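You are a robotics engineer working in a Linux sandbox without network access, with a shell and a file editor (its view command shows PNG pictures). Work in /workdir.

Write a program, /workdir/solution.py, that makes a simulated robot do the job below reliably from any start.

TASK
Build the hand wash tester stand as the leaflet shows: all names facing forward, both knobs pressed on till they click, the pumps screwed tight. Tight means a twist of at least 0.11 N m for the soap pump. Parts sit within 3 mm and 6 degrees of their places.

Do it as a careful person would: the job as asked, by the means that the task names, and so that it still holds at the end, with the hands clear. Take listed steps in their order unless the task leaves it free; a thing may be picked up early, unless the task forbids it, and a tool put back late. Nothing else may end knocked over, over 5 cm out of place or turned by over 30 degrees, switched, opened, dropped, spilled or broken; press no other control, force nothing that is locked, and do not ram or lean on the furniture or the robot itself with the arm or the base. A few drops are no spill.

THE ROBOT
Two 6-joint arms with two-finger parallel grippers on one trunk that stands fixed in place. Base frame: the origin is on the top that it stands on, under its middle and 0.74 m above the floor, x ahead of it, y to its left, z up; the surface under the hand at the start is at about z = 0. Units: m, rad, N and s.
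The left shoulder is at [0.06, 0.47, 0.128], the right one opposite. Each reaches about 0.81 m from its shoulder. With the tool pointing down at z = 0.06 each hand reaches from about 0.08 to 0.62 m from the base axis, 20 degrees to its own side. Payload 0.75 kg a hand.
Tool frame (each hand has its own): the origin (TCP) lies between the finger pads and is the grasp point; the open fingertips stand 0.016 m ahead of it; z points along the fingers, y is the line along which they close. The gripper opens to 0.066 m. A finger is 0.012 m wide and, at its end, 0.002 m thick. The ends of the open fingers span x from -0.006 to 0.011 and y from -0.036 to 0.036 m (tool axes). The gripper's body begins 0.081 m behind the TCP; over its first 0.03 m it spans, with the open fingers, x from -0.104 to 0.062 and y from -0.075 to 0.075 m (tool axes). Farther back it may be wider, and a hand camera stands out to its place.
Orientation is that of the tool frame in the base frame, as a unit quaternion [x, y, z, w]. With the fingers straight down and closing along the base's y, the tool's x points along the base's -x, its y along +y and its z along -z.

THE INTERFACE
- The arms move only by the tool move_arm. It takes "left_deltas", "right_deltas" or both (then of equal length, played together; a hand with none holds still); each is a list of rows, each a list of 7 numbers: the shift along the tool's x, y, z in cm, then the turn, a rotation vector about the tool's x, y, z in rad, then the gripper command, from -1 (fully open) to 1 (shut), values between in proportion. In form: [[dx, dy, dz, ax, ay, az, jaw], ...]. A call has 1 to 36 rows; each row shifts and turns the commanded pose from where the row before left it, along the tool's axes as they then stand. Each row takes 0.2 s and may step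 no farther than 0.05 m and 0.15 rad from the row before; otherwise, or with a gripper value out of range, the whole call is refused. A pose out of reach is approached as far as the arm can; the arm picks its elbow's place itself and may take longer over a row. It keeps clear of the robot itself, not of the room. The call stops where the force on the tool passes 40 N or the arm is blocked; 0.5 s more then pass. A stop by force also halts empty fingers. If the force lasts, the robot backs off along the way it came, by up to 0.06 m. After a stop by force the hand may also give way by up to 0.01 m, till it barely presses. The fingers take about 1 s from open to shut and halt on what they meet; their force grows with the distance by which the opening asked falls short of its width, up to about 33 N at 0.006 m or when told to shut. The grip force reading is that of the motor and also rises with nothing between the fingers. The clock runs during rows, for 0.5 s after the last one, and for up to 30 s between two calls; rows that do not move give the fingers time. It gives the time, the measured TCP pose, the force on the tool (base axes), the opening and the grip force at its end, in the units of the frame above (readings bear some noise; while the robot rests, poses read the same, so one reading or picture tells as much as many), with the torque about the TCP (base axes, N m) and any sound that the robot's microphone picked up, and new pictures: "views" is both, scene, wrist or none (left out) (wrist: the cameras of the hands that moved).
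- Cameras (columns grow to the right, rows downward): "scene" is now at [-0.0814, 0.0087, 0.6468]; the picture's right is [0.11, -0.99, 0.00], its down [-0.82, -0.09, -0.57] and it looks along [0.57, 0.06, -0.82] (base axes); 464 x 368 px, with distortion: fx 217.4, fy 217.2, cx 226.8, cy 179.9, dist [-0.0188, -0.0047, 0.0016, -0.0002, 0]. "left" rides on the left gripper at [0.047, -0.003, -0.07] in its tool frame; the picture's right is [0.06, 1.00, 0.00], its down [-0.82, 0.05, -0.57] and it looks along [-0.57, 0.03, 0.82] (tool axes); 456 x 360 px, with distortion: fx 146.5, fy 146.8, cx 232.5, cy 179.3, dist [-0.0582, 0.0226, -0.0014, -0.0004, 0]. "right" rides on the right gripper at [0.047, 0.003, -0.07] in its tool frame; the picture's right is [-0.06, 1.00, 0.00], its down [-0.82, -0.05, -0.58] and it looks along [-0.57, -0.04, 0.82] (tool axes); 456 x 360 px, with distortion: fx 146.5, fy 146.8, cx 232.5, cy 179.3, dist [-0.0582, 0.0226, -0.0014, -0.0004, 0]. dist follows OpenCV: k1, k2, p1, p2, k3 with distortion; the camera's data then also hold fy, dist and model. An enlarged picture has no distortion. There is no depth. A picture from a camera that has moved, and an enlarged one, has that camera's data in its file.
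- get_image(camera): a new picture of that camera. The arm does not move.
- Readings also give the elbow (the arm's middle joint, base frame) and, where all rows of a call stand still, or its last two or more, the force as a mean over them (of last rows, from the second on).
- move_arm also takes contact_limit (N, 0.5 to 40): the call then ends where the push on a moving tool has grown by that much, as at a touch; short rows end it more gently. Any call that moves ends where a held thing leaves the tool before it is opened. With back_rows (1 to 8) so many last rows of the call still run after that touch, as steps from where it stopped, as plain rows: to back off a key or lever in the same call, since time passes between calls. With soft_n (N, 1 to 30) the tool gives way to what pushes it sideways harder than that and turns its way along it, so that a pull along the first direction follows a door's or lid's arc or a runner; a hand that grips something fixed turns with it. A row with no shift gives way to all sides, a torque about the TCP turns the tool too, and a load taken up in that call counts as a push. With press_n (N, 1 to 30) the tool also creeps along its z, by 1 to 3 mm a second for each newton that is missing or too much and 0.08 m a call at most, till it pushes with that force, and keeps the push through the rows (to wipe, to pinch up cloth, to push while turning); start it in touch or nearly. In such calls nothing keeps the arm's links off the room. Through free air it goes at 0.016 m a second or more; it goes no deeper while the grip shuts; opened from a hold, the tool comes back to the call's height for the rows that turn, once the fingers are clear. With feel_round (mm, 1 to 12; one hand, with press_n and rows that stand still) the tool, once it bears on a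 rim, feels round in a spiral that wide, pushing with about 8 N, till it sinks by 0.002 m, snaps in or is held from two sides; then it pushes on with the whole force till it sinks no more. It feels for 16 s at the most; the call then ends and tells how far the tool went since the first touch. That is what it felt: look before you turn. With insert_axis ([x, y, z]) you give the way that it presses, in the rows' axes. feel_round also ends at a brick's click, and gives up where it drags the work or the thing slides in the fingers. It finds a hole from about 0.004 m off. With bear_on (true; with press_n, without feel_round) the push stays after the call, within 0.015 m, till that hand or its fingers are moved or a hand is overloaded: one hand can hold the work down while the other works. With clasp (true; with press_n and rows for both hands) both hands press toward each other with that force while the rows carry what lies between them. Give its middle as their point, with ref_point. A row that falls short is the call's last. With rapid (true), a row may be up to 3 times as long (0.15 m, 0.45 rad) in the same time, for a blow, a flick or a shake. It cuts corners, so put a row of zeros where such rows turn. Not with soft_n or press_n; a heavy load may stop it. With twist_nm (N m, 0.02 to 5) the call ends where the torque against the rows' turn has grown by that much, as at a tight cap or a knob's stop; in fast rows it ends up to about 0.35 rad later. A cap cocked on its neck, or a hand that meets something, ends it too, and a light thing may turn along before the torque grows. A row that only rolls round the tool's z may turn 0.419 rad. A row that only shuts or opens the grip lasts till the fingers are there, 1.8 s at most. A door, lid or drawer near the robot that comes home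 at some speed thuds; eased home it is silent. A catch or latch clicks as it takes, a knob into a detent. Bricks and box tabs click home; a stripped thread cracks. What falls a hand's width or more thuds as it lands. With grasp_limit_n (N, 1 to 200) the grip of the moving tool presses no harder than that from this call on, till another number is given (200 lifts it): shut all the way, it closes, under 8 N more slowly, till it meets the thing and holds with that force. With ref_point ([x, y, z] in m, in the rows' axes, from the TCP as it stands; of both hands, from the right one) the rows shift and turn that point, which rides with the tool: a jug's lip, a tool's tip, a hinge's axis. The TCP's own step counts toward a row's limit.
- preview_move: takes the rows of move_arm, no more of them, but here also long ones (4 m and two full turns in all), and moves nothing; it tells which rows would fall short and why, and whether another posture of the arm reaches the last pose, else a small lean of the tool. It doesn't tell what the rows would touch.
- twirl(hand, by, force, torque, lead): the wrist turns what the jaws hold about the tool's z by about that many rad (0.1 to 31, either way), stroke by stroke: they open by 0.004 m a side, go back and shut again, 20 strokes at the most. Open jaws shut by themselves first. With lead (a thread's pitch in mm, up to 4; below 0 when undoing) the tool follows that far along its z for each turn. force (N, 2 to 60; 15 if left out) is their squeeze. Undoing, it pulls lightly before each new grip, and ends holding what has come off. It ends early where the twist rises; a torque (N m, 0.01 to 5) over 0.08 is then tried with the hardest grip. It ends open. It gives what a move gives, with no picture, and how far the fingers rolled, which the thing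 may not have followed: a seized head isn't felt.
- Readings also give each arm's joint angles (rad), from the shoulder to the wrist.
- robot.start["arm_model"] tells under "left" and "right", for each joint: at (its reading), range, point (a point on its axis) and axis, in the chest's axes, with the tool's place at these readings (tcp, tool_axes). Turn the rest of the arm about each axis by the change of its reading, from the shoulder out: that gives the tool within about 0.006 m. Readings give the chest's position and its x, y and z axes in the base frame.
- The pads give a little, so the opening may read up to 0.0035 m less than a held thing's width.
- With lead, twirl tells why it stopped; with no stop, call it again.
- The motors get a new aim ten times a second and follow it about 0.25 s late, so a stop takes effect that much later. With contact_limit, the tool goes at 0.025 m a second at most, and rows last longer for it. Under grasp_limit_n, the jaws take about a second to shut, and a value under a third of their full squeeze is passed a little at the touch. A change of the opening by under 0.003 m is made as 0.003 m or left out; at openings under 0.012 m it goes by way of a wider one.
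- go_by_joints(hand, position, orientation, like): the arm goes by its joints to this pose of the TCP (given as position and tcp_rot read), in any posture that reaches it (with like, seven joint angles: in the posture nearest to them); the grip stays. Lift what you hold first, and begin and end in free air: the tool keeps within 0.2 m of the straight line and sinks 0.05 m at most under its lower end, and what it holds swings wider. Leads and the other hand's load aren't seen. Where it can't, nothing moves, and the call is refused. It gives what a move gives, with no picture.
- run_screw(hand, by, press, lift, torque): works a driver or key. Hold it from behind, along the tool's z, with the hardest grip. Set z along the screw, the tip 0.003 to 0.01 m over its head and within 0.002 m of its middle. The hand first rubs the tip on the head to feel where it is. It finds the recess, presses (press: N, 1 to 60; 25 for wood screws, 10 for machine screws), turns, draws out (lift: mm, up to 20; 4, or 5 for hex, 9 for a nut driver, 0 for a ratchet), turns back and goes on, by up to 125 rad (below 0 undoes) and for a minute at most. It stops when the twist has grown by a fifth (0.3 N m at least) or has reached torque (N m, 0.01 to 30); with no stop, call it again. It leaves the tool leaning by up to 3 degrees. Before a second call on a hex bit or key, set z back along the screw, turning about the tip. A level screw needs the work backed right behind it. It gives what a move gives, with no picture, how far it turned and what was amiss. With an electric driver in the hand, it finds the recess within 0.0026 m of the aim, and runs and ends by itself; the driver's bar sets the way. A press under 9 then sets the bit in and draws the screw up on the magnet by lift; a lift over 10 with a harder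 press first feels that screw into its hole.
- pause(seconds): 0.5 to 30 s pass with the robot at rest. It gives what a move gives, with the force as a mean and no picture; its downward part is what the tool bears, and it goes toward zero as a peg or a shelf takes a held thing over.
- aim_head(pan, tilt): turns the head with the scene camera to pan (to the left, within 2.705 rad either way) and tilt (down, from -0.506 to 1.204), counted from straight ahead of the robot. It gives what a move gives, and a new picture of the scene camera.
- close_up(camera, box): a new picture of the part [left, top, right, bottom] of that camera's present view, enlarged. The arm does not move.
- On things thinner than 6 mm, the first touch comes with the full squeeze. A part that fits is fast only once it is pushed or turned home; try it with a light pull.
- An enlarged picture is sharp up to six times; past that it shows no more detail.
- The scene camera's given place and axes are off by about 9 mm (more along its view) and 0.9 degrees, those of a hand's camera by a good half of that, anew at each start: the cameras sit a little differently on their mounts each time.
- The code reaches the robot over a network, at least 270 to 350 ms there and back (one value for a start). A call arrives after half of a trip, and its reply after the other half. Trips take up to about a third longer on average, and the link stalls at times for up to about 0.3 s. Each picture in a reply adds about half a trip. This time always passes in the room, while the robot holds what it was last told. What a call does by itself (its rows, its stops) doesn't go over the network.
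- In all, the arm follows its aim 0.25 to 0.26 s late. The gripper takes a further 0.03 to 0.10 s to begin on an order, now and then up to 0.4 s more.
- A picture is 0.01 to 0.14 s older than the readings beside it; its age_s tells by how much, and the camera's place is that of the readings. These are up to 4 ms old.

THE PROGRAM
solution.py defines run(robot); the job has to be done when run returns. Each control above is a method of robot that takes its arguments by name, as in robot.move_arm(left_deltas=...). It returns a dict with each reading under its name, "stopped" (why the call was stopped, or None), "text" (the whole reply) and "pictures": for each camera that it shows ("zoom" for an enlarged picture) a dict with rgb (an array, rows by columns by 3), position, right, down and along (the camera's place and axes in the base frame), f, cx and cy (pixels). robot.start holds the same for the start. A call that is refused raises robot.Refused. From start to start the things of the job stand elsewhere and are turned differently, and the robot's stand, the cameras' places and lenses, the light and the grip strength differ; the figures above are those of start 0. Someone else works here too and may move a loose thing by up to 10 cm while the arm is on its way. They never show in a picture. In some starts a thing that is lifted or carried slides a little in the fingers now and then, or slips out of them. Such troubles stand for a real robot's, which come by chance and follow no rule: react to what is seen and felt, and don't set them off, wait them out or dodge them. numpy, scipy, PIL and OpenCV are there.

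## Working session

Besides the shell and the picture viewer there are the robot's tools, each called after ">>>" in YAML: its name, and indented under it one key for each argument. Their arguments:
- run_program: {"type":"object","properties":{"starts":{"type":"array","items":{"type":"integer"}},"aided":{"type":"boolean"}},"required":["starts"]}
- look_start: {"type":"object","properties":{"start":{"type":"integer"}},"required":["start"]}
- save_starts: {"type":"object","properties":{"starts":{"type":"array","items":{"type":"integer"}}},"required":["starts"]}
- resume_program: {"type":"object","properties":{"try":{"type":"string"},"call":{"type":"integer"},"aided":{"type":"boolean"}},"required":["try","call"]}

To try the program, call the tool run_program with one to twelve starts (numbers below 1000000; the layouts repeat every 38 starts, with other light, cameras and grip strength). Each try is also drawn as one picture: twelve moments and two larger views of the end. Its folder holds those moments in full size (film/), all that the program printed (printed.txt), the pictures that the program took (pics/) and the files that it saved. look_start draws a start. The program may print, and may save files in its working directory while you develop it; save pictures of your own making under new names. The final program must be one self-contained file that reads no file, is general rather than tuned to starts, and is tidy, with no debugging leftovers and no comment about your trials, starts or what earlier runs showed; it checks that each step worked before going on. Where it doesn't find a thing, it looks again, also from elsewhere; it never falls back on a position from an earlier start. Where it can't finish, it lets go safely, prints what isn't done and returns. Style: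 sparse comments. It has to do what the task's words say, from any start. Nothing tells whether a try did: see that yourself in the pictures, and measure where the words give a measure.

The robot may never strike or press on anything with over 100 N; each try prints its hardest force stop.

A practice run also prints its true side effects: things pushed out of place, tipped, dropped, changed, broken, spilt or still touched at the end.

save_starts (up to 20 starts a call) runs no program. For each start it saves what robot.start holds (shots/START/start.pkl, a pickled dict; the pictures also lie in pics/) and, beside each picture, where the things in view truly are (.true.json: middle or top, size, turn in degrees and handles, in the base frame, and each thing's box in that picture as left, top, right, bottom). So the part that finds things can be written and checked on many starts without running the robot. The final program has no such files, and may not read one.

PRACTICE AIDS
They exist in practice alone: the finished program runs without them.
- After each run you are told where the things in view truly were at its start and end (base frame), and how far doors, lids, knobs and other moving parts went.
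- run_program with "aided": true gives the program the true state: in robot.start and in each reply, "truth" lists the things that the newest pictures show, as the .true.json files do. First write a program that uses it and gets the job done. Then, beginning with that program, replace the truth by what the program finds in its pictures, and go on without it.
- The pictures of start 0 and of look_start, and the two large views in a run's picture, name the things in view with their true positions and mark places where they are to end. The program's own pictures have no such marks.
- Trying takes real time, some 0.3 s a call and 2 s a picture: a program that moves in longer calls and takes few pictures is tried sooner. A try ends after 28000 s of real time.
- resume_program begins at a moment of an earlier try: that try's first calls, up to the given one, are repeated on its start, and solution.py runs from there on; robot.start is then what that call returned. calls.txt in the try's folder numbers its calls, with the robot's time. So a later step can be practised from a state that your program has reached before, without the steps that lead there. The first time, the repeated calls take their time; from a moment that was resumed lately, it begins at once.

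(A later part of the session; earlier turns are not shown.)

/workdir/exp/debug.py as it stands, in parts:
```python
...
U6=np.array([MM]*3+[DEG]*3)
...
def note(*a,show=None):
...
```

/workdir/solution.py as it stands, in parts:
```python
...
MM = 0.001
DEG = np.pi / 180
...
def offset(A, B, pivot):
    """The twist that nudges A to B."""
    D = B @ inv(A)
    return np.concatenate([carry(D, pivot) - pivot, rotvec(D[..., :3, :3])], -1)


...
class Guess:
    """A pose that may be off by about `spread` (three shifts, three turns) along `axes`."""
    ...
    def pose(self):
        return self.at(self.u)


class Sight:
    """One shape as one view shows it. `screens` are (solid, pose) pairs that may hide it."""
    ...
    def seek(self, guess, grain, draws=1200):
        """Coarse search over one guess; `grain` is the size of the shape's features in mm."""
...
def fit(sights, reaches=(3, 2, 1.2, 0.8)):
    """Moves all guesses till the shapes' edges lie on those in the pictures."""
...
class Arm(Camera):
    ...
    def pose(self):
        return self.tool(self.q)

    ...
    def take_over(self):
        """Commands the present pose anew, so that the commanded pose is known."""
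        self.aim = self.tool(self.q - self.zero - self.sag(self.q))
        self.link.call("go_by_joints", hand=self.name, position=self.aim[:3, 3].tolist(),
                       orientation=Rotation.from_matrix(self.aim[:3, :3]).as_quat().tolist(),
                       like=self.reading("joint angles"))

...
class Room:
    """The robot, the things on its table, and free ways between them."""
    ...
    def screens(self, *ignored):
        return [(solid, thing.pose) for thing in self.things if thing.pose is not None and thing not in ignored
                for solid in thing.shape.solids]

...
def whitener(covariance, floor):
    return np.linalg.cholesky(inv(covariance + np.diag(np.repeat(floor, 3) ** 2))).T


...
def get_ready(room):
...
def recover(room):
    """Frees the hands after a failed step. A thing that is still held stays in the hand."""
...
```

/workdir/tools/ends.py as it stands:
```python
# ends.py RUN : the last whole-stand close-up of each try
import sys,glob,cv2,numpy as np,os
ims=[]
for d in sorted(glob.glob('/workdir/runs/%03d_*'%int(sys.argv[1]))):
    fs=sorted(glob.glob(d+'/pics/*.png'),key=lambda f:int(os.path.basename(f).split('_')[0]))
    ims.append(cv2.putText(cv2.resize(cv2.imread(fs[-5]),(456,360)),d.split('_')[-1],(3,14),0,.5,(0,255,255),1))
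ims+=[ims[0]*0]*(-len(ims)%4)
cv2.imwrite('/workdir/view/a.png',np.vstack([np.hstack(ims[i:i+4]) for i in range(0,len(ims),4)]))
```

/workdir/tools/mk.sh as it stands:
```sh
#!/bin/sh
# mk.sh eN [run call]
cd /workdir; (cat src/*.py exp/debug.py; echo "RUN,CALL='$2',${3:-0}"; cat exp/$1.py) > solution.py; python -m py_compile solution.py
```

>>> run_program:
  starts: [438,439,441,442,443,446,447,448,449,451,453,455]

```text
start 438: the program ran to its end; ended at 2038 s after 712 calls; force stops 0; side effects: none; picture: runs/048_start438/film.png
truly, at the start (base frame, m): tester base middle [0.321, 0.025, 0.048], turned 92.0 degrees; pink tester bottle middle [0.488, 0.321, 0.047], turned 123.0 degrees; pink scent tile middle [0.217, -0.02, 0.015], turned 77.0 degrees; yellow tester bottle middle [0.437, 0.212, 0.047], turned 120.0 degrees; yellow scent tile middle [0.571, 0.396, 0.015], turned -167.0 degrees; green tester bottle middle [0.404, 0.304, 0.047], turned 136.0 degrees; green scent tile middle [0.195, -0.075, 0.015], turned 159.0 degrees; purple tester bottle middle [0.221, 0.166, 0.047], turned 137.0 degrees; purple scent tile middle [0.308, 0.382, 0.015], turned -108.0 degrees; locking bar middle [0.453, -0.022, 0.015], turned -90.0 degrees; soap pump middle [0.279, -0.298, 0.019], turned -42.0 degrees; soap pump middle [0.473, -0.388, 0.019], turned -147.0 degrees; soap pump middle [0.156, -0.301, 0.019], turned 32.0 degrees; soap pump middle [0.194, -0.2, 0.019], turned -51.0 degrees; locking knob middle [0.526, -0.277, 0.009], turned -109.0 degrees; locking knob middle [0.143, -0.188, 0.009], turned -21.0 degrees
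truly, at the end (base frame, m): tester base middle [0.316, 0.024, 0.048], turned 92.0 degrees; pink tester bottle middle [0.304, -0.066, 0.055], turned 92.0 degrees; pink scent tile middle [0.355, -0.064, 0.031], turned 93.0 degrees; yellow tester bottle middle [0.301, -0.007, 0.055], turned 92.0 degrees; yellow scent tile middle [0.352, -0.004, 0.031], turned 92.0 degrees; green tester bottle middle [0.299, 0.054, 0.055], turned 92.0 degrees; green scent tile middle [0.35, 0.055, 0.031], turned 93.0 degrees; purple tester bottle middle [0.296, 0.113, 0.055], turned 92.0 degrees; purple scent tile middle [0.347, 0.116, 0.031], turned 93.0 degrees; locking bar middle [0.3, 0.024, 0.082], turned -87.0 degrees; soap pump middle [0.304, 0.054, 0.077], turned 94.0 degrees; soap pump middle [0.307, -0.006, 0.077], turned 94.0 degrees; soap pump middle [0.302, 0.114, 0.077], turned 95.0 degrees; soap pump middle [0.309, -0.066, 0.077], turned 94.0 degrees; locking knob middle [0.294, 0.16, 0.095], turned -151.0 degrees; locking knob middle [0.306, -0.112, 0.095], turned -125.0 degrees
The stand is built.

start 439: the program ran to its end; ended at 2101 s after 747 calls; force stops 0; side effects: none; picture: runs/048_start439/film.png
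truly, at the start (base frame, m): tester base middle [0.261, 0.013, 0.048], turned 50.0 degrees; pink tester bottle middle [0.274, 0.221, 0.047], turned 98.0 degrees; pink scent tile middle [0.472, 0.342, 0.015], turned -8.0 degrees; yellow tester bottle middle [0.424, 0.201, 0.047], turned -3.0 degrees; yellow scent tile middle [0.118, 0.201, 0.015], turned 82.0 degrees; green tester bottle middle [0.429, 0.432, 0.047], turned 44.0 degrees; green scent tile middle [0.298, 0.342, 0.015], turned 106.0 degrees; purple tester bottle middle [0.373, 0.293, 0.047], turned -43.0 degrees; purple scent tile middle [0.14, 0.358, 0.015], turned 113.0 degrees; locking bar middle [0.435, -0.005, 0.015], turned -90.0 degrees; soap pump middle [0.255, -0.203, 0.019], turned -147.0 degrees; soap pump middle [0.255, -0.352, 0.019], turned -29.0 degrees; soap pump middle [0.12, -0.187, 0.019], turned 54.0 degrees; soap pump middle [0.52, -0.273, 0.019], turned -58.0 degrees; locking knob middle [0.489, -0.156, 0.009], turned 36.0 degrees; locking knob middle [0.183, -0.257, 0.009], turned 83.0 degrees
truly, at the end (base frame, m): tester base middle [0.26, 0.01, 0.048], turned 51.0 degrees; pink tester bottle middle [0.19, -0.049, 0.055], turned 50.0 degrees; pink scent tile middle [0.229, -0.081, 0.031], turned 50.0 degrees; yellow tester bottle middle [0.228, -0.003, 0.055], turned 50.0 degrees; yellow scent tile middle [0.267, -0.035, 0.031], turned 51.0 degrees; green tester bottle middle [0.266, 0.044, 0.055], turned 51.0 degrees; green scent tile middle [0.306, 0.011, 0.031], turned 50.0 degrees; purple tester bottle middle [0.304, 0.09, 0.055], turned 50.0 degrees; purple scent tile middle [0.344, 0.057, 0.031], turned 51.0 degrees; locking bar middle [0.248, 0.02, 0.082],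 turned -129.0 degrees; soap pump middle [0.308, 0.086, 0.077], turned 52.0 degrees; soap pump middle [0.27, 0.04, 0.077], turned 53.0 degrees; soap pump middle [0.194, -0.053, 0.077], turned 49.0 degrees; soap pump middle [0.233, -0.006, 0.077], turned 53.0 degrees; locking knob middle [0.161, -0.084, 0.095], turned -140.0 degrees; locking knob middle [0.334, 0.126, 0.095], turned -107.0 degrees
The stand is built.

start 441: the program ran to its end; ended at 1966 s after 727 calls; force stops 0; side effects: none; picture: runs/048_start441/film.png
truly, at the start (base frame, m): tester base middle [0.333, 0.013, 0.048], turned -94.0 degrees; pink tester bottle middle [0.106, 0.244, 0.047], turned 150.0 degrees; pink scent tile middle [0.371, 0.316, 0.015], turned -69.0 degrees; yellow tester bottle middle [0.357, 0.228, 0.047], turned 133.0 degrees; yellow scent tile middle [0.474, 0.293, 0.015], turned -136.0 degrees; green tester bottle middle [0.489, 0.367, 0.047], turned 112.0 degrees; green scent tile middle [0.155, -0.036, 0.015], turned -115.0 degrees; purple tester bottle middle [0.235, 0.257, 0.047], turned -118.0 degrees; purple scent tile middle [0.158, 0.143, 0.015], turned 120.0 degrees; locking bar middle [0.459, 0.019, 0.015], turned -90.0 degrees; soap pump middle [0.166, -0.323, 0.019], turned -130.0 degrees; soap pump middle [0.306, -0.183, 0.019], turned 47.0 degrees; soap pump middle [0.14, -0.203, 0.019], turned 115.0 degrees; soap pump middle [0.53, -0.255, 0.019], turned 131.0 degrees; locking knob middle [0.245, -0.001, 0.009], turned 114.0 degrees; locking knob middle [0.234, -0.381, 0.009], turned -140.0 degrees
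truly, at the end (base frame, m): tester base middle [0.332, 0.014, 0.048], turned -94.0 degrees; pink tester bottle middle [0.353, 0.103, 0.055], turned -94.0 degrees; pink scent tile middle [0.303, 0.106, 0.031], turned -94.0 degrees; yellow tester bottle middle [0.35, 0.043, 0.055], turned -94.0 degrees; yellow scent tile middle [0.298, 0.046, 0.031], turned -94.0 degrees; green tester bottle middle [0.346, -0.017, 0.055], turned -94.0 degrees; green scent tile middle [0.295, -0.013, 0.031], turned -94.0 degrees; purple tester bottle middle [0.342, -0.077, 0.055], turned -94.0 degrees; purple scent tile middle [0.291, -0.074, 0.031], turned -94.0 degrees; locking bar middle [0.348, 0.013, 0.082], turned -94.0 degrees; soap pump middle [0.348, 0.103, 0.077], turned -94.0 degrees; soap pump middle [0.344, 0.043, 0.077], turned -90.0 degrees; soap pump middle [0.336, -0.077, 0.077], turned -91.0 degrees; soap pump middle [0.34, -0.017, 0.077], turned -95.0 degrees; locking knob middle [0.339, -0.123, 0.095], turned -86.0 degrees; locking knob middle [0.356, 0.149, 0.095], turned -8.0 degrees
The stand is built.

start 442: the program ran to its end; ended at 2316 s after 872 calls; force stops 0; side effects: none; picture: runs/048_start442/film.png
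truly, at the start (base frame, m): tester base middle [0.248, -0.012, 0.048], turned 80.0 degrees; pink tester bottle middle [0.178, 0.295, 0.047], turned -154.0 degrees; pink scent tile middle [0.353, 0.138, 0.015], turned -97.0 degrees; yellow tester bottle middle [0.288, 0.234, 0.047], turned -95.0 degrees; yellow scent tile middle [0.388, 0.36, 0.015], turned 28.0 degrees; green tester bottle middle [0.538, 0.346, 0.047], turned 2.0 degrees; green scent tile middle [0.491, 0.275, 0.015], turned 42.0 degrees; purple tester bottle middle [0.194, 0.201, 0.047], turned -151.0 degrees; purple scent tile middle [0.458, 0.325, 0.015], turned -164.0 degrees; locking bar middle [0.463, 0.026, 0.015], turned -87.0 degrees; soap pump middle [0.275, -0.245, 0.019], turned 107.0 degrees; soap pump middle [0.255, -0.333, 0.019], turned 74.0 degrees; soap pump middle [0.386, -0.33, 0.019], turned 19.0 degrees; soap pump middle [0.113, -0.163, 0.019], turned -53.0 degrees; locking knob middle [0.362, -0.078, 0.009], turned -81.0 degrees; locking knob middle [0.358, -0.122, 0.009], turned 76.0 degrees
truly, at the end (base frame, m): tester base middle [0.248, -0.014, 0.048], turned 80.0 degrees; pink tester bottle middle [0.216, -0.1, 0.055], turned 80.0 degrees; pink scent tile middle [0.267, -0.108, 0.031], turned 79.0 degrees; yellow tester bottle middle [0.227, -0.041, 0.055], turned 80.0 degrees; yellow scent tile middle [0.277, -0.05, 0.031], turned 80.0 degrees; green tester bottle middle [0.237, 0.019, 0.055], turned 79.0 degrees; green scent tile middle [0.288, 0.009, 0.031], turned 80.0 degrees; purple tester bottle middle [0.248, 0.078, 0.055], turned 79.0 degrees; purple scent tile middle [0.298, 0.069, 0.031], turned 79.0 degrees; locking bar middle [0.232, -0.011,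 0.082], turned -100.0 degrees; soap pump middle [0.253, 0.077, 0.077], turned 81.0 degrees; soap pump middle [0.243, 0.018, 0.077], turned 79.0 degrees; soap pump middle [0.222, -0.101, 0.077], turned 81.0 degrees; soap pump middle [0.232, -0.042, 0.077], turned 81.0 degrees; locking knob middle [0.256, 0.123, 0.095], turned 165.0 degrees; locking knob middle [0.208, -0.145, 0.095], turned 141.0 degrees
base: the hands' pictures of the base don't agree
base: the hands' pictures of the base don't agree
base: the hands' pictures of the base don't agree
pink bottle: no free way for the left arm
The stand is built.

start 443: the program ran to its end; ended at 2692 s after 1021 calls; force stops 0; side effects: none; picture: runs/048_start443/film.png
truly, at the start (base frame, m): tester base middle [0.331, -0.034, 0.048], turned -91.0 degrees; pink tester bottle middle [0.597, 0.292, 0.047], turned 105.0 degrees; pink scent tile middle [0.229, 0.126, 0.015], turned 16.0 degrees; yellow tester bottle middle [0.309, 0.254, 0.047], turned -20.0 degrees; yellow scent tile middle [0.12, 0.187, 0.015], turned 36.0 degrees; green tester bottle middle [0.399, 0.317, 0.047], turned -55.0 degrees; green scent tile middle [0.525, 0.224, 0.015], turned 130.0 degrees; purple tester bottle middle [0.22, 0.047, 0.047], turned 98.0 degrees; purple scent tile middle [0.298, 0.334, 0.015], turned -25.0 degrees; locking bar middle [0.438, 0.0, 0.015], turned -90.0 degrees; soap pump middle [0.194, -0.065, 0.019], turned -117.0 degrees; soap pump middle [0.087, -0.181, 0.019], turned 27.0 degrees; soap pump middle [0.199, -0.33, 0.019], turned -14.0 degrees; soap pump middle [0.321, -0.383, 0.019], turned -63.0 degrees; locking knob middle [0.418, -0.388, 0.009], turned 101.0 degrees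; locking knob middle [0.225, -0.18, 0.009], turned 9.0 degrees
truly, at the end (base frame, m): tester base middle [0.326, -0.034, 0.048], turned -92.0 degrees; pink tester bottle middle [0.345, 0.055, 0.055], turned -93.0 degrees; pink scent tile middle [0.294, 0.056, 0.031], turned -92.0 degrees; yellow tester bottle middle [0.343, -0.005, 0.055], turned -92.0 degrees; yellow scent tile middle [0.292, -0.003, 0.031], turned -92.0 degrees; green tester bottle middle [0.341, -0.065, 0.055], turned -92.0 degrees; green scent tile middle [0.29, -0.063, 0.031], turned -92.0 degrees; purple tester bottle middle [0.338, -0.125, 0.055], turned -92.0 degrees; purple scent tile middle [0.288, -0.123, 0.031], turned -92.0 degrees; locking bar middle [0.341, -0.034, 0.082], turned -92.0 degrees; soap pump middle [0.339, 0.055, 0.077], turned -91.0 degrees; soap pump middle [0.335, -0.065, 0.077], turned -90.0 degrees; soap pump middle [0.337, -0.005, 0.077], turned -93.0 degrees; soap pump middle [0.333, -0.125, 0.077], turned -91.0 degrees; locking knob middle [0.346, 0.101, 0.095], turned -7.0 degrees; locking knob middle [0.337, -0.171, 0.095], turned -8.0 degrees
The stand is built.

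start 446: the program ran to its end; ended at 1809 s after 695 calls; force stops 0; side effects: none; picture: runs/048_start446/film.png
truly, at the start (base frame, m): tester base middle [0.303, -0.005, 0.048], turned -90.0 degrees; pink tester bottle middle [0.262, 0.194, 0.047], turned 134.0 degrees; pink scent tile middle [0.357, 0.349, 0.015], turned -61.0 degrees; yellow tester bottle middle [0.516, 0.323, 0.047], turned 177.0 degrees; yellow scent tile middle [0.169, 0.098, 0.015], turned -42.0 degrees; green tester bottle middle [0.179, 0.385, 0.047], turned -70.0 degrees; green scent tile middle [0.385, -0.067, 0.015], turned 91.0 degrees; purple tester bottle middle [0.287, 0.289, 0.047], turned -42.0 degrees; purple scent tile middle [0.357, 0.275, 0.015], turned -123.0 degrees; locking bar middle [0.442, 0.009, 0.015], turned -89.0 degrees; soap pump middle [0.558, -0.311, 0.019], turned -47.0 degrees; soap pump middle [0.242, -0.291, 0.015], turned -60.0 degrees; soap pump middle [0.09, -0.136, 0.019], turned -46.0 degrees; soap pump middle [0.265, -0.245, 0.014], turned -140.0 degrees; locking knob middle [0.161, -0.093, 0.009], turned 29.0 degrees; locking knob middle [0.369, -0.39, 0.009], turned 47.0 degrees
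truly, at the end (base frame, m): tester base middle [0.3, -0.003, 0.048], turned -89.0 degrees; pink tester bottle middle [0.315, 0.087, 0.055], turned -89.0 degrees; pink scent tile middle [0.264, 0.087, 0.031], turned -89.0 degrees; yellow tester bottle middle [0.316, 0.027, 0.055], turned -90.0 degrees; yellow scent tile middle [0.265, 0.026, 0.031], turned -89.0 degrees; green tester bottle middle [0.316, -0.033, 0.055], turned -90.0 degrees; green scent tile middle [0.265, -0.033, 0.031], turned -90.0 degrees; purple tester bottle middle [0.317, -0.093, 0.055], turned -90.0 degrees; purple scent tile middle [0.266, -0.094, 0.031], turned -90.0 degrees; locking bar middle [0.316, -0.003, 0.082], turned -90.0 degrees; soap pump middle [0.311, -0.033, 0.077], turned -90.0 degrees; soap pump middle [0.31, 0.087, 0.077], turned -88.0 degrees; soap pump middle [0.311, -0.094, 0.077], turned -88.0 degrees; soap pump middle [0.31, 0.027, 0.077], turned -88.0 degrees; locking knob middle [0.315, 0.133, 0.095], turned -135.0 degrees; locking knob middle [0.317, -0.139, 0.095], turned 108.0 degrees
pump: the pump has slid in the fingers
The stand is built.

start 447: the program ran to its end; ended at 1788 s after 682 calls; force stops 0; side effects: none; picture: runs/048_start447/film.png
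truly, at the start (base frame, m): tester base middle [0.332, -0.007, 0.048], turned -91.0 degrees; pink tester bottle middle [0.137, 0.074, 0.047], turned -35.0 degrees; pink scent tile middle [0.105, 0.347, 0.015], turned -27.0 degrees; yellow tester bottle middle [0.21, 0.138, 0.047], turned 98.0 degrees; yellow scent tile middle [0.349, 0.438, 0.015], turned -68.0 degrees; green tester bottle middle [0.547, 0.295, 0.047], turned -8.0 degrees; green scent tile middle [0.269, 0.223, 0.015], turned 132.0 degrees; purple tester bottle middle [0.157, 0.21, 0.047], turned 83.0 degrees; purple scent tile middle [0.353, 0.31, 0.015], turned -171.0 degrees; locking bar middle [0.428, -0.02, 0.015], turned -89.0 degrees; soap pump middle [0.152, -0.04, 0.019], turned 113.0 degrees; soap pump middle [0.239, -0.241, 0.019], turned -136.0 degrees; soap pump middle [0.272, -0.337, 0.019], turned -161.0 degrees; soap pump middle [0.348, -0.409, 0.019], turned 38.0 degrees; locking knob middle [0.248, -0.063, 0.009], turned -138.0 degrees; locking knob middle [0.077, -0.128, 0.009], turned 30.0 degrees
truly, at the end (base frame, m): tester base middle [0.328, -0.008, 0.048], turned -92.0 degrees; pink tester bottle middle [0.346, 0.082, 0.055], turned -92.0 degrees; pink scent tile middle [0.295, 0.083, 0.031], turned -91.0 degrees; yellow tester bottle middle [0.344, 0.022, 0.055], turned -92.0 degrees; yellow scent tile middle [0.294, 0.023, 0.031], turned -92.0 degrees; green tester bottle middle [0.343, -0.038, 0.055], turned -92.0 degrees; green scent tile middle [0.292, -0.037, 0.031], turned -92.0 degrees; purple tester bottle middle [0.341, -0.098, 0.055], turned -92.0 degrees; purple scent tile middle [0.29, -0.096, 0.031], turned -91.0 degrees; locking bar middle [0.344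, -0.008, 0.082], turned -91.0 degrees; soap pump middle [0.335, -0.098, 0.077], turned -91.0 degrees; soap pump middle [0.341, 0.082, 0.077], turned -94.0 degrees; soap pump middle [0.337, -0.038, 0.077], turned -91.0 degrees; soap pump middle [0.339, 0.022, 0.077], turned -90.0 degrees; locking knob middle [0.348, 0.128, 0.095], turned 40.0 degrees; locking knob middle [0.34, -0.144, 0.095], turned 103.0 degrees
The stand is built.

start 448: the program ran to its end; ended at 2428 s after 891 calls; force stops 0; side effects: none; picture: runs/048_start448/film.png
truly, at the start (base frame, m): tester base middle [0.322, -0.022, 0.048], turned -86.0 degrees; pink tester bottle middle [0.619, 0.274, 0.047], turned 24.0 degrees; pink scent tile middle [0.224, 0.142, 0.015], turned -28.0 degrees; yellow tester bottle middle [0.115, 0.092, 0.047], turned 126.0 degrees; yellow scent tile middle [0.066, 0.192, 0.015], turned 56.0 degrees; green tester bottle middle [0.132, 0.347, 0.047], turned 76.0 degrees; green scent tile middle [0.374, 0.39, 0.015], turned 5.0 degrees; purple tester bottle middle [0.371, 0.334, 0.047], turned -51.0 degrees; purple scent tile middle [0.46, 0.303, 0.015], turned -66.0 degrees; locking bar middle [0.434, 0.016, 0.015], turned -87.0 degrees; soap pump middle [0.206, 0.022, 0.019], turned 121.0 degrees; soap pump middle [0.19, -0.222, 0.019], turned 30.0 degrees; soap pump middle [0.248, -0.328, 0.019], turned 130.0 degrees; soap pump middle [0.487, -0.335, 0.019], turned -74.0 degrees; locking knob middle [0.124, 0.025, 0.009], turned -31.0 degrees; locking knob middle [0.395, -0.356, 0.009], turned 56.0 degrees
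truly, at the end (base frame, m): tester base middle [0.322, -0.023, 0.048], turned -87.0 degrees; pink tester bottle middle [0.332, 0.068, 0.055], turned -87.0 degrees; pink scent tile middle [0.282, 0.065, 0.031], turned -87.0 degrees; yellow tester bottle middle [0.336, 0.008, 0.055], turned -87.0 degrees; yellow scent tile middle [0.285, 0.005, 0.031], turned -87.0 degrees; green tester bottle middle [0.34, -0.052, 0.055], turned -87.0 degrees; green scent tile middle [0.289, -0.055, 0.031], turned -87.0 degrees; purple tester bottle middle [0.343, -0.112, 0.055], turned -87.0 degrees; purple scent tile middle [0.292, -0.114, 0.031], turned -87.0 degrees; locking bar middle [0.338, -0.022, 0.082], turned 93.0 degrees; soap pump middle [0.338, -0.112, 0.077], turned -88.0 degrees; soap pump middle [0.334, -0.052, 0.077], turned -82.0 degrees; soap pump middle [0.327, 0.067, 0.077], turned -84.0 degrees; soap pump middle [0.33, 0.008, 0.077], turned -88.0 degrees; locking knob middle [0.33, 0.114, 0.095], turned 107.0 degrees; locking knob middle [0.346, -0.158, 0.095], turned 135.0 degrees
bar: stopped in row 6 (left hand): the held thing left the tool; the commanded pose is now the measured one
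bar: the bar won't go in
pump: the pump has slid in the fingers
pump: the pump needs another grasp
The stand is built.

start 449: the program ran to its end; ended at 2051 s after 761 calls; force stops 0; side effects: none; picture: runs/048_start449/film.png
truly, at the start (base frame, m): tester base middle [0.281, -0.031, 0.048], turned -94.0 degrees; pink tester bottle middle [0.114, 0.213, 0.047], turned 105.0 degrees; pink scent tile middle [0.456, 0.406, 0.015], turned -11.0 degrees; yellow tester bottle middle [0.256, 0.232, 0.047], turned -96.0 degrees; yellow scent tile middle [0.057, 0.232, 0.015], turned -75.0 degrees; green tester bottle middle [0.418, 0.203, 0.047], turned 102.0 degrees; green scent tile middle [0.08, 0.052, 0.015], turned 143.0 degrees; purple tester bottle middle [0.345, 0.26, 0.047], turned -87.0 degrees; purple scent tile middle [0.443, 0.307, 0.015], turned -99.0 degrees; locking bar middle [0.408, 0.0, 0.015], turned -91.0 degrees; soap pump middle [0.083, -0.255, 0.019], turned -52.0 degrees; soap pump middle [0.47, -0.247, 0.019], turned 132.0 degrees; soap pump middle [0.186, -0.25, 0.019], turned 48.0 degrees; soap pump middle [0.331, -0.386, 0.019], turned 158.0 degrees; locking knob middle [0.589, -0.324, 0.009], turned -69.0 degrees; locking knob middle [0.261, -0.373, 0.009], turned 27.0 degrees
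truly, at the end (base frame, m): tester base middle [0.281, -0.029, 0.048], turned -94.0 degrees; pink tester bottle middle [0.304, 0.059, 0.055], turned -95.0 degrees; pink scent tile middle [0.253, 0.063, 0.031], turned -94.0 degrees; yellow tester bottle middle [0.299, -0.001, 0.055], turned -94.0 degrees; yellow scent tile middle [0.248, 0.003, 0.031], turned -94.0 degrees; green tester bottle middle [0.295, -0.06, 0.055], turned -95.0 degrees; green scent tile middle [0.244, -0.057, 0.031], turned -94.0 degrees; purple tester bottle middle [0.291, -0.121, 0.055], turned -94.0 degrees; purple scent tile middle [0.24, -0.117, 0.031], turned -94.0 degrees; locking bar middle [0.298, -0.03, 0.082], turned -94.0 degrees; soap pump middle [0.298, 0.059, 0.077], turned -92.0 degrees; soap pump middle [0.285, -0.12, 0.077], turned -95.0 degrees; soap pump middle [0.29, -0.06, 0.077], turned -97.0 degrees; soap pump middle [0.294, 0.0, 0.077], turned -93.0 degrees; locking knob middle [0.287, -0.166, 0.095], turned 15.0 degrees; locking knob middle [0.307, 0.105, 0.095], turned -113.0 degrees
The stand is built.

start 451: the program ran to its end; ended at 2467 s after 879 calls; force stops 0; side effects: none; picture: runs/048_start451/film.png
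truly, at the start (base frame, m): tester base middle [0.303, -0.005, 0.048], turned -90.0 degrees; pink tester bottle middle [0.122, 0.332, 0.047], turned 128.0 degrees; pink scent tile middle [0.157, 0.273, 0.015], turned -9.0 degrees; yellow tester bottle middle [0.265, 0.411, 0.047], turned 8.0 degrees; yellow scent tile middle [0.133, 0.079, 0.015], turned -83.0 degrees; green tester bottle middle [0.407, 0.298, 0.047], turned -1.0 degrees; green scent tile middle [0.327, 0.247, 0.015], turned -106.0 degrees; purple tester bottle middle [0.175, -0.068, 0.047], turned 68.0 degrees; purple scent tile middle [0.221, 0.161, 0.015], turned 84.0 degrees; locking bar middle [0.459, -0.029, 0.015], turned -92.0 degrees; soap pump middle [0.273, -0.372, 0.019], turned 134.0 degrees; soap pump middle [0.417, -0.388, 0.019], turned 74.0 degrees; soap pump middle [0.231, -0.219, 0.019], turned -136.0 degrees; soap pump middle [0.473, -0.199, 0.017], turned -20.0 degrees; locking knob middle [0.112, -0.269, 0.009], turned -66.0 degrees; locking knob middle [0.393, -0.114, 0.009], turned -52.0 degrees
truly, at the end (base frame, m): tester base middle [0.293, -0.002, 0.048], turned -91.0 degrees; pink tester bottle middle [0.309, 0.087, 0.055], turned -91.0 degrees; pink scent tile middle [0.259, 0.087, 0.031], turned -91.0 degrees; yellow tester bottle middle [0.309, 0.027, 0.055], turned -91.0 degrees; yellow scent tile middle [0.258, 0.028, 0.031], turned -90.0 degrees; green tester bottle middle [0.309, -0.032, 0.055], turned -91.0 degrees; green scent tile middle [0.258, -0.032, 0.031], turned -90.0 degrees; purple tester bottle middle [0.308, -0.093, 0.055], turned -91.0 degrees; purple scent tile middle [0.257, -0.092, 0.031], turned -91.0 degrees; locking bar middle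 [0.309, -0.003, 0.082], turned -91.0 degrees; soap pump middle [0.303, -0.033, 0.077], turned -89.0 degrees; soap pump middle [0.303, -0.093, 0.077], turned -90.0 degrees; soap pump middle [0.304, 0.027, 0.077], turned -87.0 degrees; soap pump middle [0.304, 0.087, 0.077], turned -89.0 degrees; locking knob middle [0.31, 0.133, 0.095], turned 79.0 degrees; locking knob middle [0.308, -0.139, 0.095], turned 112.0 degrees
yellow bottle: stopped in row 8 (left hand): the held thing left the tool; the commanded pose is now the measured one
bar: the bar has slid in the fingers
pump: the pump needs another grasp
The stand is built.

start 453: the program ran to its end; ended at 1880 s after 692 calls; force stops 0; side effects: none; picture: runs/048_start453/film.png
truly, at the start (base frame, m): tester base middle [0.307, 0.004, 0.048], turned -90.0 degrees; pink tester bottle middle [0.288, 0.223, 0.047], turned 145.0 degrees; pink scent tile middle [0.17, 0.044, 0.015], turned 143.0 degrees; yellow tester bottle middle [0.465, 0.265, 0.047], turned -18.0 degrees; yellow scent tile middle [0.111, 0.074, 0.015], turned 22.0 degrees; green tester bottle middle [0.276, 0.299, 0.047], turned 76.0 degrees; green scent tile middle [0.207, -0.028, 0.015], turned -151.0 degrees; purple tester bottle middle [0.119, 0.297, 0.047], turned -18.0 degrees; purple scent tile middle [0.203, 0.1, 0.015], turned -40.0 degrees; locking bar middle [0.433, 0.053, 0.015], turned -85.0 degrees; soap pump middle [0.231, -0.385, 0.019], turned 13.0 degrees; soap pump middle [0.491, -0.322, 0.019], turned 115.0 degrees; soap pump middle [0.161, -0.153, 0.019], turned 47.0 degrees; soap pump middle [0.245, -0.236, 0.019], turned -131.0 degrees; locking knob middle [0.403, -0.133, 0.009],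 turned 132.0 degrees; locking knob middle [0.154, -0.266, 0.009], turned 172.0 degrees
truly, at the end (base frame, m): tester base middle [0.304, 0.005, 0.048], turned -90.0 degrees; pink tester bottle middle [0.321, 0.094, 0.055], turned -90.0 degrees; pink scent tile middle [0.27, 0.095, 0.031], turned -90.0 degrees; yellow tester bottle middle [0.32, 0.034, 0.055], turned -90.0 degrees; yellow scent tile middle [0.27, 0.034, 0.031], turned -90.0 degrees; green tester bottle middle [0.32, -0.025, 0.055], turned -91.0 degrees; green scent tile middle [0.269, -0.025, 0.031], turned -90.0 degrees; purple tester bottle middle [0.32, -0.086, 0.055], turned -90.0 degrees; purple scent tile middle [0.269, -0.085, 0.031], turned -90.0 degrees; locking bar middle [0.321, 0.005, 0.082], turned 90.0 degrees; soap pump middle [0.315, -0.026, 0.077], turned -89.0 degrees; soap pump middle [0.315, 0.034, 0.077], turned -88.0 degrees; soap pump middle [0.314, -0.086, 0.077], turned -89.0 degrees; soap pump middle [0.316, 0.095, 0.077], turned -91.0 degrees; locking knob middle [0.321, 0.141, 0.095], turned 9.0 degrees; locking knob middle [0.32, -0.131, 0.095], turned 143.0 degrees
The stand is built.

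start 455: the program ran to its end; ended at 2219 s after 818 calls; force stops 0; side effects: none; picture: runs/048_start455/film.png
truly, at the start (base frame, m): tester base middle [0.304, 0.028, 0.048], turned -92.0 degrees; pink tester bottle middle [0.117, 0.185, 0.047], turned 131.0 degrees; pink scent tile middle [0.413, 0.187, 0.015], turned 53.0 degrees; yellow tester bottle middle [0.168, 0.046, 0.047], turned 173.0 degrees; yellow scent tile middle [0.472, 0.287, 0.015], turned -81.0 degrees; green tester bottle middle [0.279, 0.44, 0.047], turned 42.0 degrees; green scent tile middle [0.382, 0.286, 0.015], turned -79.0 degrees; purple tester bottle middle [0.275, 0.274, 0.047], turned -68.0 degrees; purple scent tile middle [0.231, 0.371, 0.015], turned -147.0 degrees; locking bar middle [0.438, -0.002, 0.015], turned -97.0 degrees; soap pump middle [0.255, -0.229, 0.013], turned -16.0 degrees; soap pump middle [0.553, -0.279, 0.019], turned 119.0 degrees; soap pump middle [0.153, -0.079, 0.019], turned 7.0 degrees; soap pump middle [0.14, -0.324, 0.019], turned -123.0 degrees; locking knob middle [0.094, -0.162, 0.009], turned 54.0 degrees; locking knob middle [0.347, -0.428, 0.009], turned -108.0 degrees
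truly, at the end (base frame, m): tester base middle [0.299, 0.028, 0.048], turned -91.0 degrees; pink tester bottle middle [0.316, 0.117, 0.055], turned -91.0 degrees; pink scent tile middle [0.265, 0.119, 0.031], turned -91.0 degrees; yellow tester bottle middle [0.315, 0.057, 0.055], turned -92.0 degrees; yellow scent tile middle [0.264, 0.058, 0.031], turned -91.0 degrees; green tester bottle middle [0.314, -0.003, 0.055], turned -92.0 degrees; green scent tile middle [0.263, -0.002, 0.031], turned -91.0 degrees; purple tester bottle middle [0.313, -0.063, 0.055], turned -92.0 degrees; purple scent tile middle [0.263, -0.062, 0.031], turned -91.0 degrees; locking bar middle [0.315, 0.027, 0.082], turned -91.0 degrees; soap pump middle [0.309, -0.002, 0.077], turned -93.0 degrees; soap pump middle [0.308, -0.063, 0.077], turned -91.0 degrees; soap pump middle [0.31, 0.058, 0.077], turned -91.0 degrees; soap pump middle [0.31, 0.117, 0.077], turned -92.0 degrees; locking knob middle [0.317, 0.163, 0.095], turned -111.0 degrees; locking knob middle [0.313, -0.109, 0.095], turned 54.0 degrees
The stand is built.
```

```bash
cd /workdir; python tools/ends.py 048
```

```text
(no output)
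```

View /workdir/view/a.png

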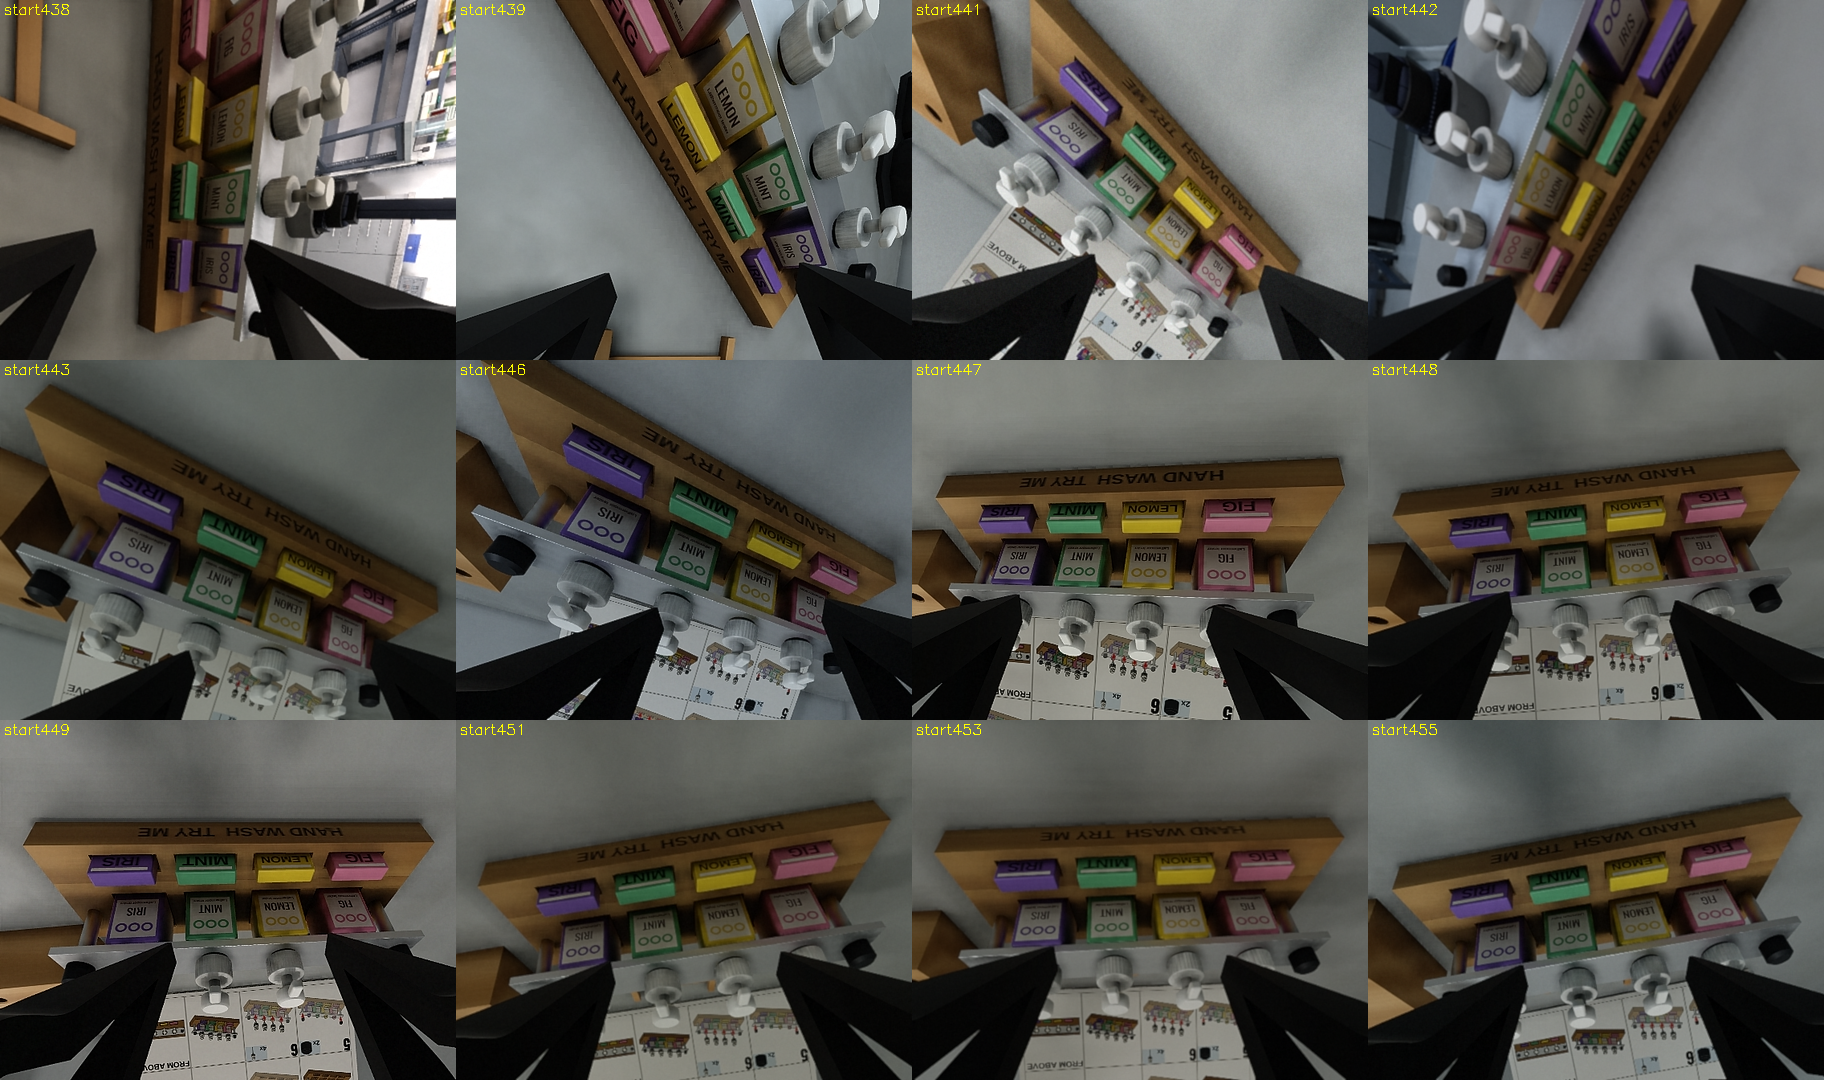

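```bash
cd /workdir; cat src/50_calibration.py; cat exp/e14.py
```

```text
# ---------------------------------------------------------------- calibration

def whitener(covariance, floor):
    return np.linalg.cholesky(inv(covariance + np.diag(np.repeat(floor, 3) ** 2))).T


def finger_sights(view, opening, mount):
    view.fingers = []
    return [Sight(view, shape, "black", Guess(shift(side * opening / 2 * Y)), mount) for side, shape in FINGERS.items()]


def find_mount(arm, views):
    """Where the camera sits on the hand, from the open fingers in its pictures."""
    mount = Guess(arm.nominal_mount, (6, 6, 6, 0.5, 0.5, 0.5))
    sights = [sight for view in views for sight in finger_sights(view, arm.opening, mount)]
    best, width = np.zeros((1, 6)), 1.2
    rng = np.random.default_rng(0)
    for blur in (6, 4, 2.5, 1.5):
        tries = best[rng.integers(len(best), size=500)] + rng.normal(0, width, (500, 6)) * [1, 1, 1, 0, 0, 0]
        score = sum(s.contrast(s.varied(s.points, mount, tries), blur) for s in sights[:6] if s.choose())
        best, width = tries[np.argsort(-score)[:6]], width * 0.4
        mount.u = best[0]
    fit(sights)
    return mount


def viewpoints(target, distances, count, tilt=1.1, seed=0):
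    """Random tool poses whose camera has the target in clear view, beside the fingers."""
    rng = np.random.default_rng(seed)
    lean, roll = rng.uniform(-np.pi, np.pi, (2, count))
    poses = spin(Z, lean) @ spin(Y, np.pi - rng.uniform(0, tilt, count)) @ spin(Z, roll)
    ahead = np.outer(rng.uniform(*distances, count), unit(np.array([-0.12, 0, 1]))) + [0.047, 0, -0.07]
    return shift(target) @ poses @ shift(-ahead)


def calibration_poses(room, arm, target, count):
    poses = viewpoints(target, (0.22, 0.42), 4000, seed=room.base.failures)
    q = arm.solve(poses)
    q = q[(arm.leeway(q) > 0.2) & (poses[:, 2, 3] > 0.19) & (np.abs(q[:, 3]) < 1.6)]
    q = q[room.transit_gap(arm, q) > 0.04]
    chosen = [arm.q]
    for _ in range(count):
        apart = norm((q[:, None] - np.array(chosen)) * [2, 2, 1.5, 1, 1.5, 0.5], axis=2).min(1)
        chosen.append(q[np.argmax(apart)])
    return arm.tool(np.array(sorted(chosen[1:], key=lambda q: q[3] + q[5])))


def adjust(room, base, records, mounts):
    """Solves for the joints' zeros, the cameras' places and the base's pose. Returns each record's misfit."""
    per_arm = np.concatenate([np.array([1, 1, 1, 3, 3, 5]) * DEG, np.repeat([6 * MM, 0.5 * DEG], 3)])
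    spread = np.concatenate([per_arm, per_arm, np.array([6, 6, 10]) * MM, np.full(3, 0.7 * DEG),
                             np.array([20, 20, 0.2]) * MM, np.array([0.05, 0.05, 3]) * DEG])
    start = base.pose

    def apply(u):
        x = (u * spread).reshape(-1, 6)
        for arm, zero, twist in zip(room.arms, x[0:4:2], x[1:4:2]):
            arm.zero, arm.mount = zero, nudge(arm.nominal_mount, twist, arm.nominal_mount[:3, 3])
        room.head.error = nudge(np.eye(4), x[4], np.zeros(3))
        base.pose = nudge(start, x[5], start[:3, 3])

    def misfits(u):
        apply(u)
        rows = [weight @ offset(seen.pose, then @ inv(base.pose) @ camera.locate(view).pose, seen.pivot)
                for camera, view, then, seen, weight in records]
        rows += [whitener(seen.covariance, (0.4 * MM, 0.1 * DEG)) @ offset(seen.pose, arm.mount, seen.pivot)
                 for arm, seen in mounts.items()]
        return np.concatenate(rows + [u])

    rough = least_squares(misfits, np.zeros(36), max_nfev=6)
    result = least_squares(misfits, rough.x, loss="soft_l1", f_scale=2, max_nfev=12)
    return norm(misfits(result.x)[:6 * len(records)].reshape(-1, 6), axis=1)


def base_record(room, base, camera, view, spread):
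    """Measures a camera's pose against the base."""
    rough = Guess(view.pose, spread)
    sight = Sight(view, base.shape, "wood", Guess(base.pose), rough, room.screens(base))
    sight.seek(rough, 6, 3000)
    fit([sight], (5, 3))
    sight.camera = seen = Guess(rough.pose, (30, 30, 30, 10, 10, 10), base.pose[:3, 3])
    fit([sight])
    if sight.share < 0.75 or sight.count < 80:
        return []
    return [(camera, view, base.pose, seen, whitener(0.2 * seen.covariance, (0.25 * MM, 0.08 * DEG)))]


def calibrate(room, base):
    """Looks at the base from many sides and fits the arms' errors. False if the pictures don't agree."""
    corners = carry(base.pose, base.shape.corners)
    records, mounts = base_record(room, base, room.head, room.head.shoot(corners), (10, 4, 14, 0.2, 0.2, 0.2)), {}
    for arm in room.arms:
        views, nominal = [], []
        for pose in calibration_poses(room, arm, base.pose[:3, 3], 9):
            room.travel(arm, pose, 0.035)
            views.append(arm.shoot())
            nominal.append(offset(arm.nominal_mount, inv(arm.read_pose()) @ views[-1].given, np.zeros(3)))
        room.park(arm)
        arm.nominal_mount = nudge(arm.nominal_mount, np.mean(nominal, 0), np.zeros(3))
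        mounts[arm] = find_mount(arm, views)
        arm.mount = mounts[arm].pose
        for view in views:
            records += base_record(room, base, arm, arm.locate(view), (10, 10, 10, 3, 3, 4))
    good = [record for record, misfit in zip(records, adjust(room, base, records, mounts)) if misfit < 7]
    if min(sum(record[0] is arm for record in good) for arm in room.arms) < 7:
        return False
    adjust(room, base, good, mounts)
    note("calibrated", len(records), len(good), [(a.zero / DEG, offset(a.nominal_mount, a.mount, a.mount[:3, 3]) / U6) for a in room.arms])
    return True


def run(robot):
    room = Room(robot)
    for arm in room.arms: arm.take_over()
    get_ready(room); refresh(room, room.all(BOTTLE)[0]); checkpoint(room)
```

```bash
cd /workdir && cat > exp/e17.py <<'E'
def base_record(room, base, camera, view, spread):
    rough = Guess(view.pose, spread)
    sight = Sight(view, base.shape, "wood", Guess(base.pose), rough, room.screens(base))
    sight.seek(rough, 6, 3000)
    fit([sight], (5, 3))
    sight.camera = seen = Guess(rough.pose, (30, 30, 30, 10, 10, 10), base.pose[:3, 3])
    fit([sight])
    note("record", getattr(camera, "name", "head"), sight.share, sight.count, offset(view.pose, seen.pose, view.pose[:3, 3]) / U6, show=[sight])
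    if sight.share < 0.75 or sight.count < 80:
        return []
    return [(camera, view, base.pose, seen, whitener(0.2 * seen.covariance, (0.25 * MM, 0.08 * DEG)))]
_adj = adjust
def adjust(room, base, records, mounts):
    m = _adj(room, base, records, mounts)
    note("misfits", [(getattr(r[0], "name", "h")[0], round(float(x), 1)) for r, x in zip(records, m)], [a.zero / DEG for a in room.arms])
    return m
def run(robot):
    room = Room(robot)
    for arm in room.arms: arm.take_over()
    while not room.ready and room.base.failures < 5:
        try: get_ready(room)
        except Failed as f:
            print(f); room.base.failures += 1; recover(room)
E
tools/mk.sh e17
```

```text
(no output)
```

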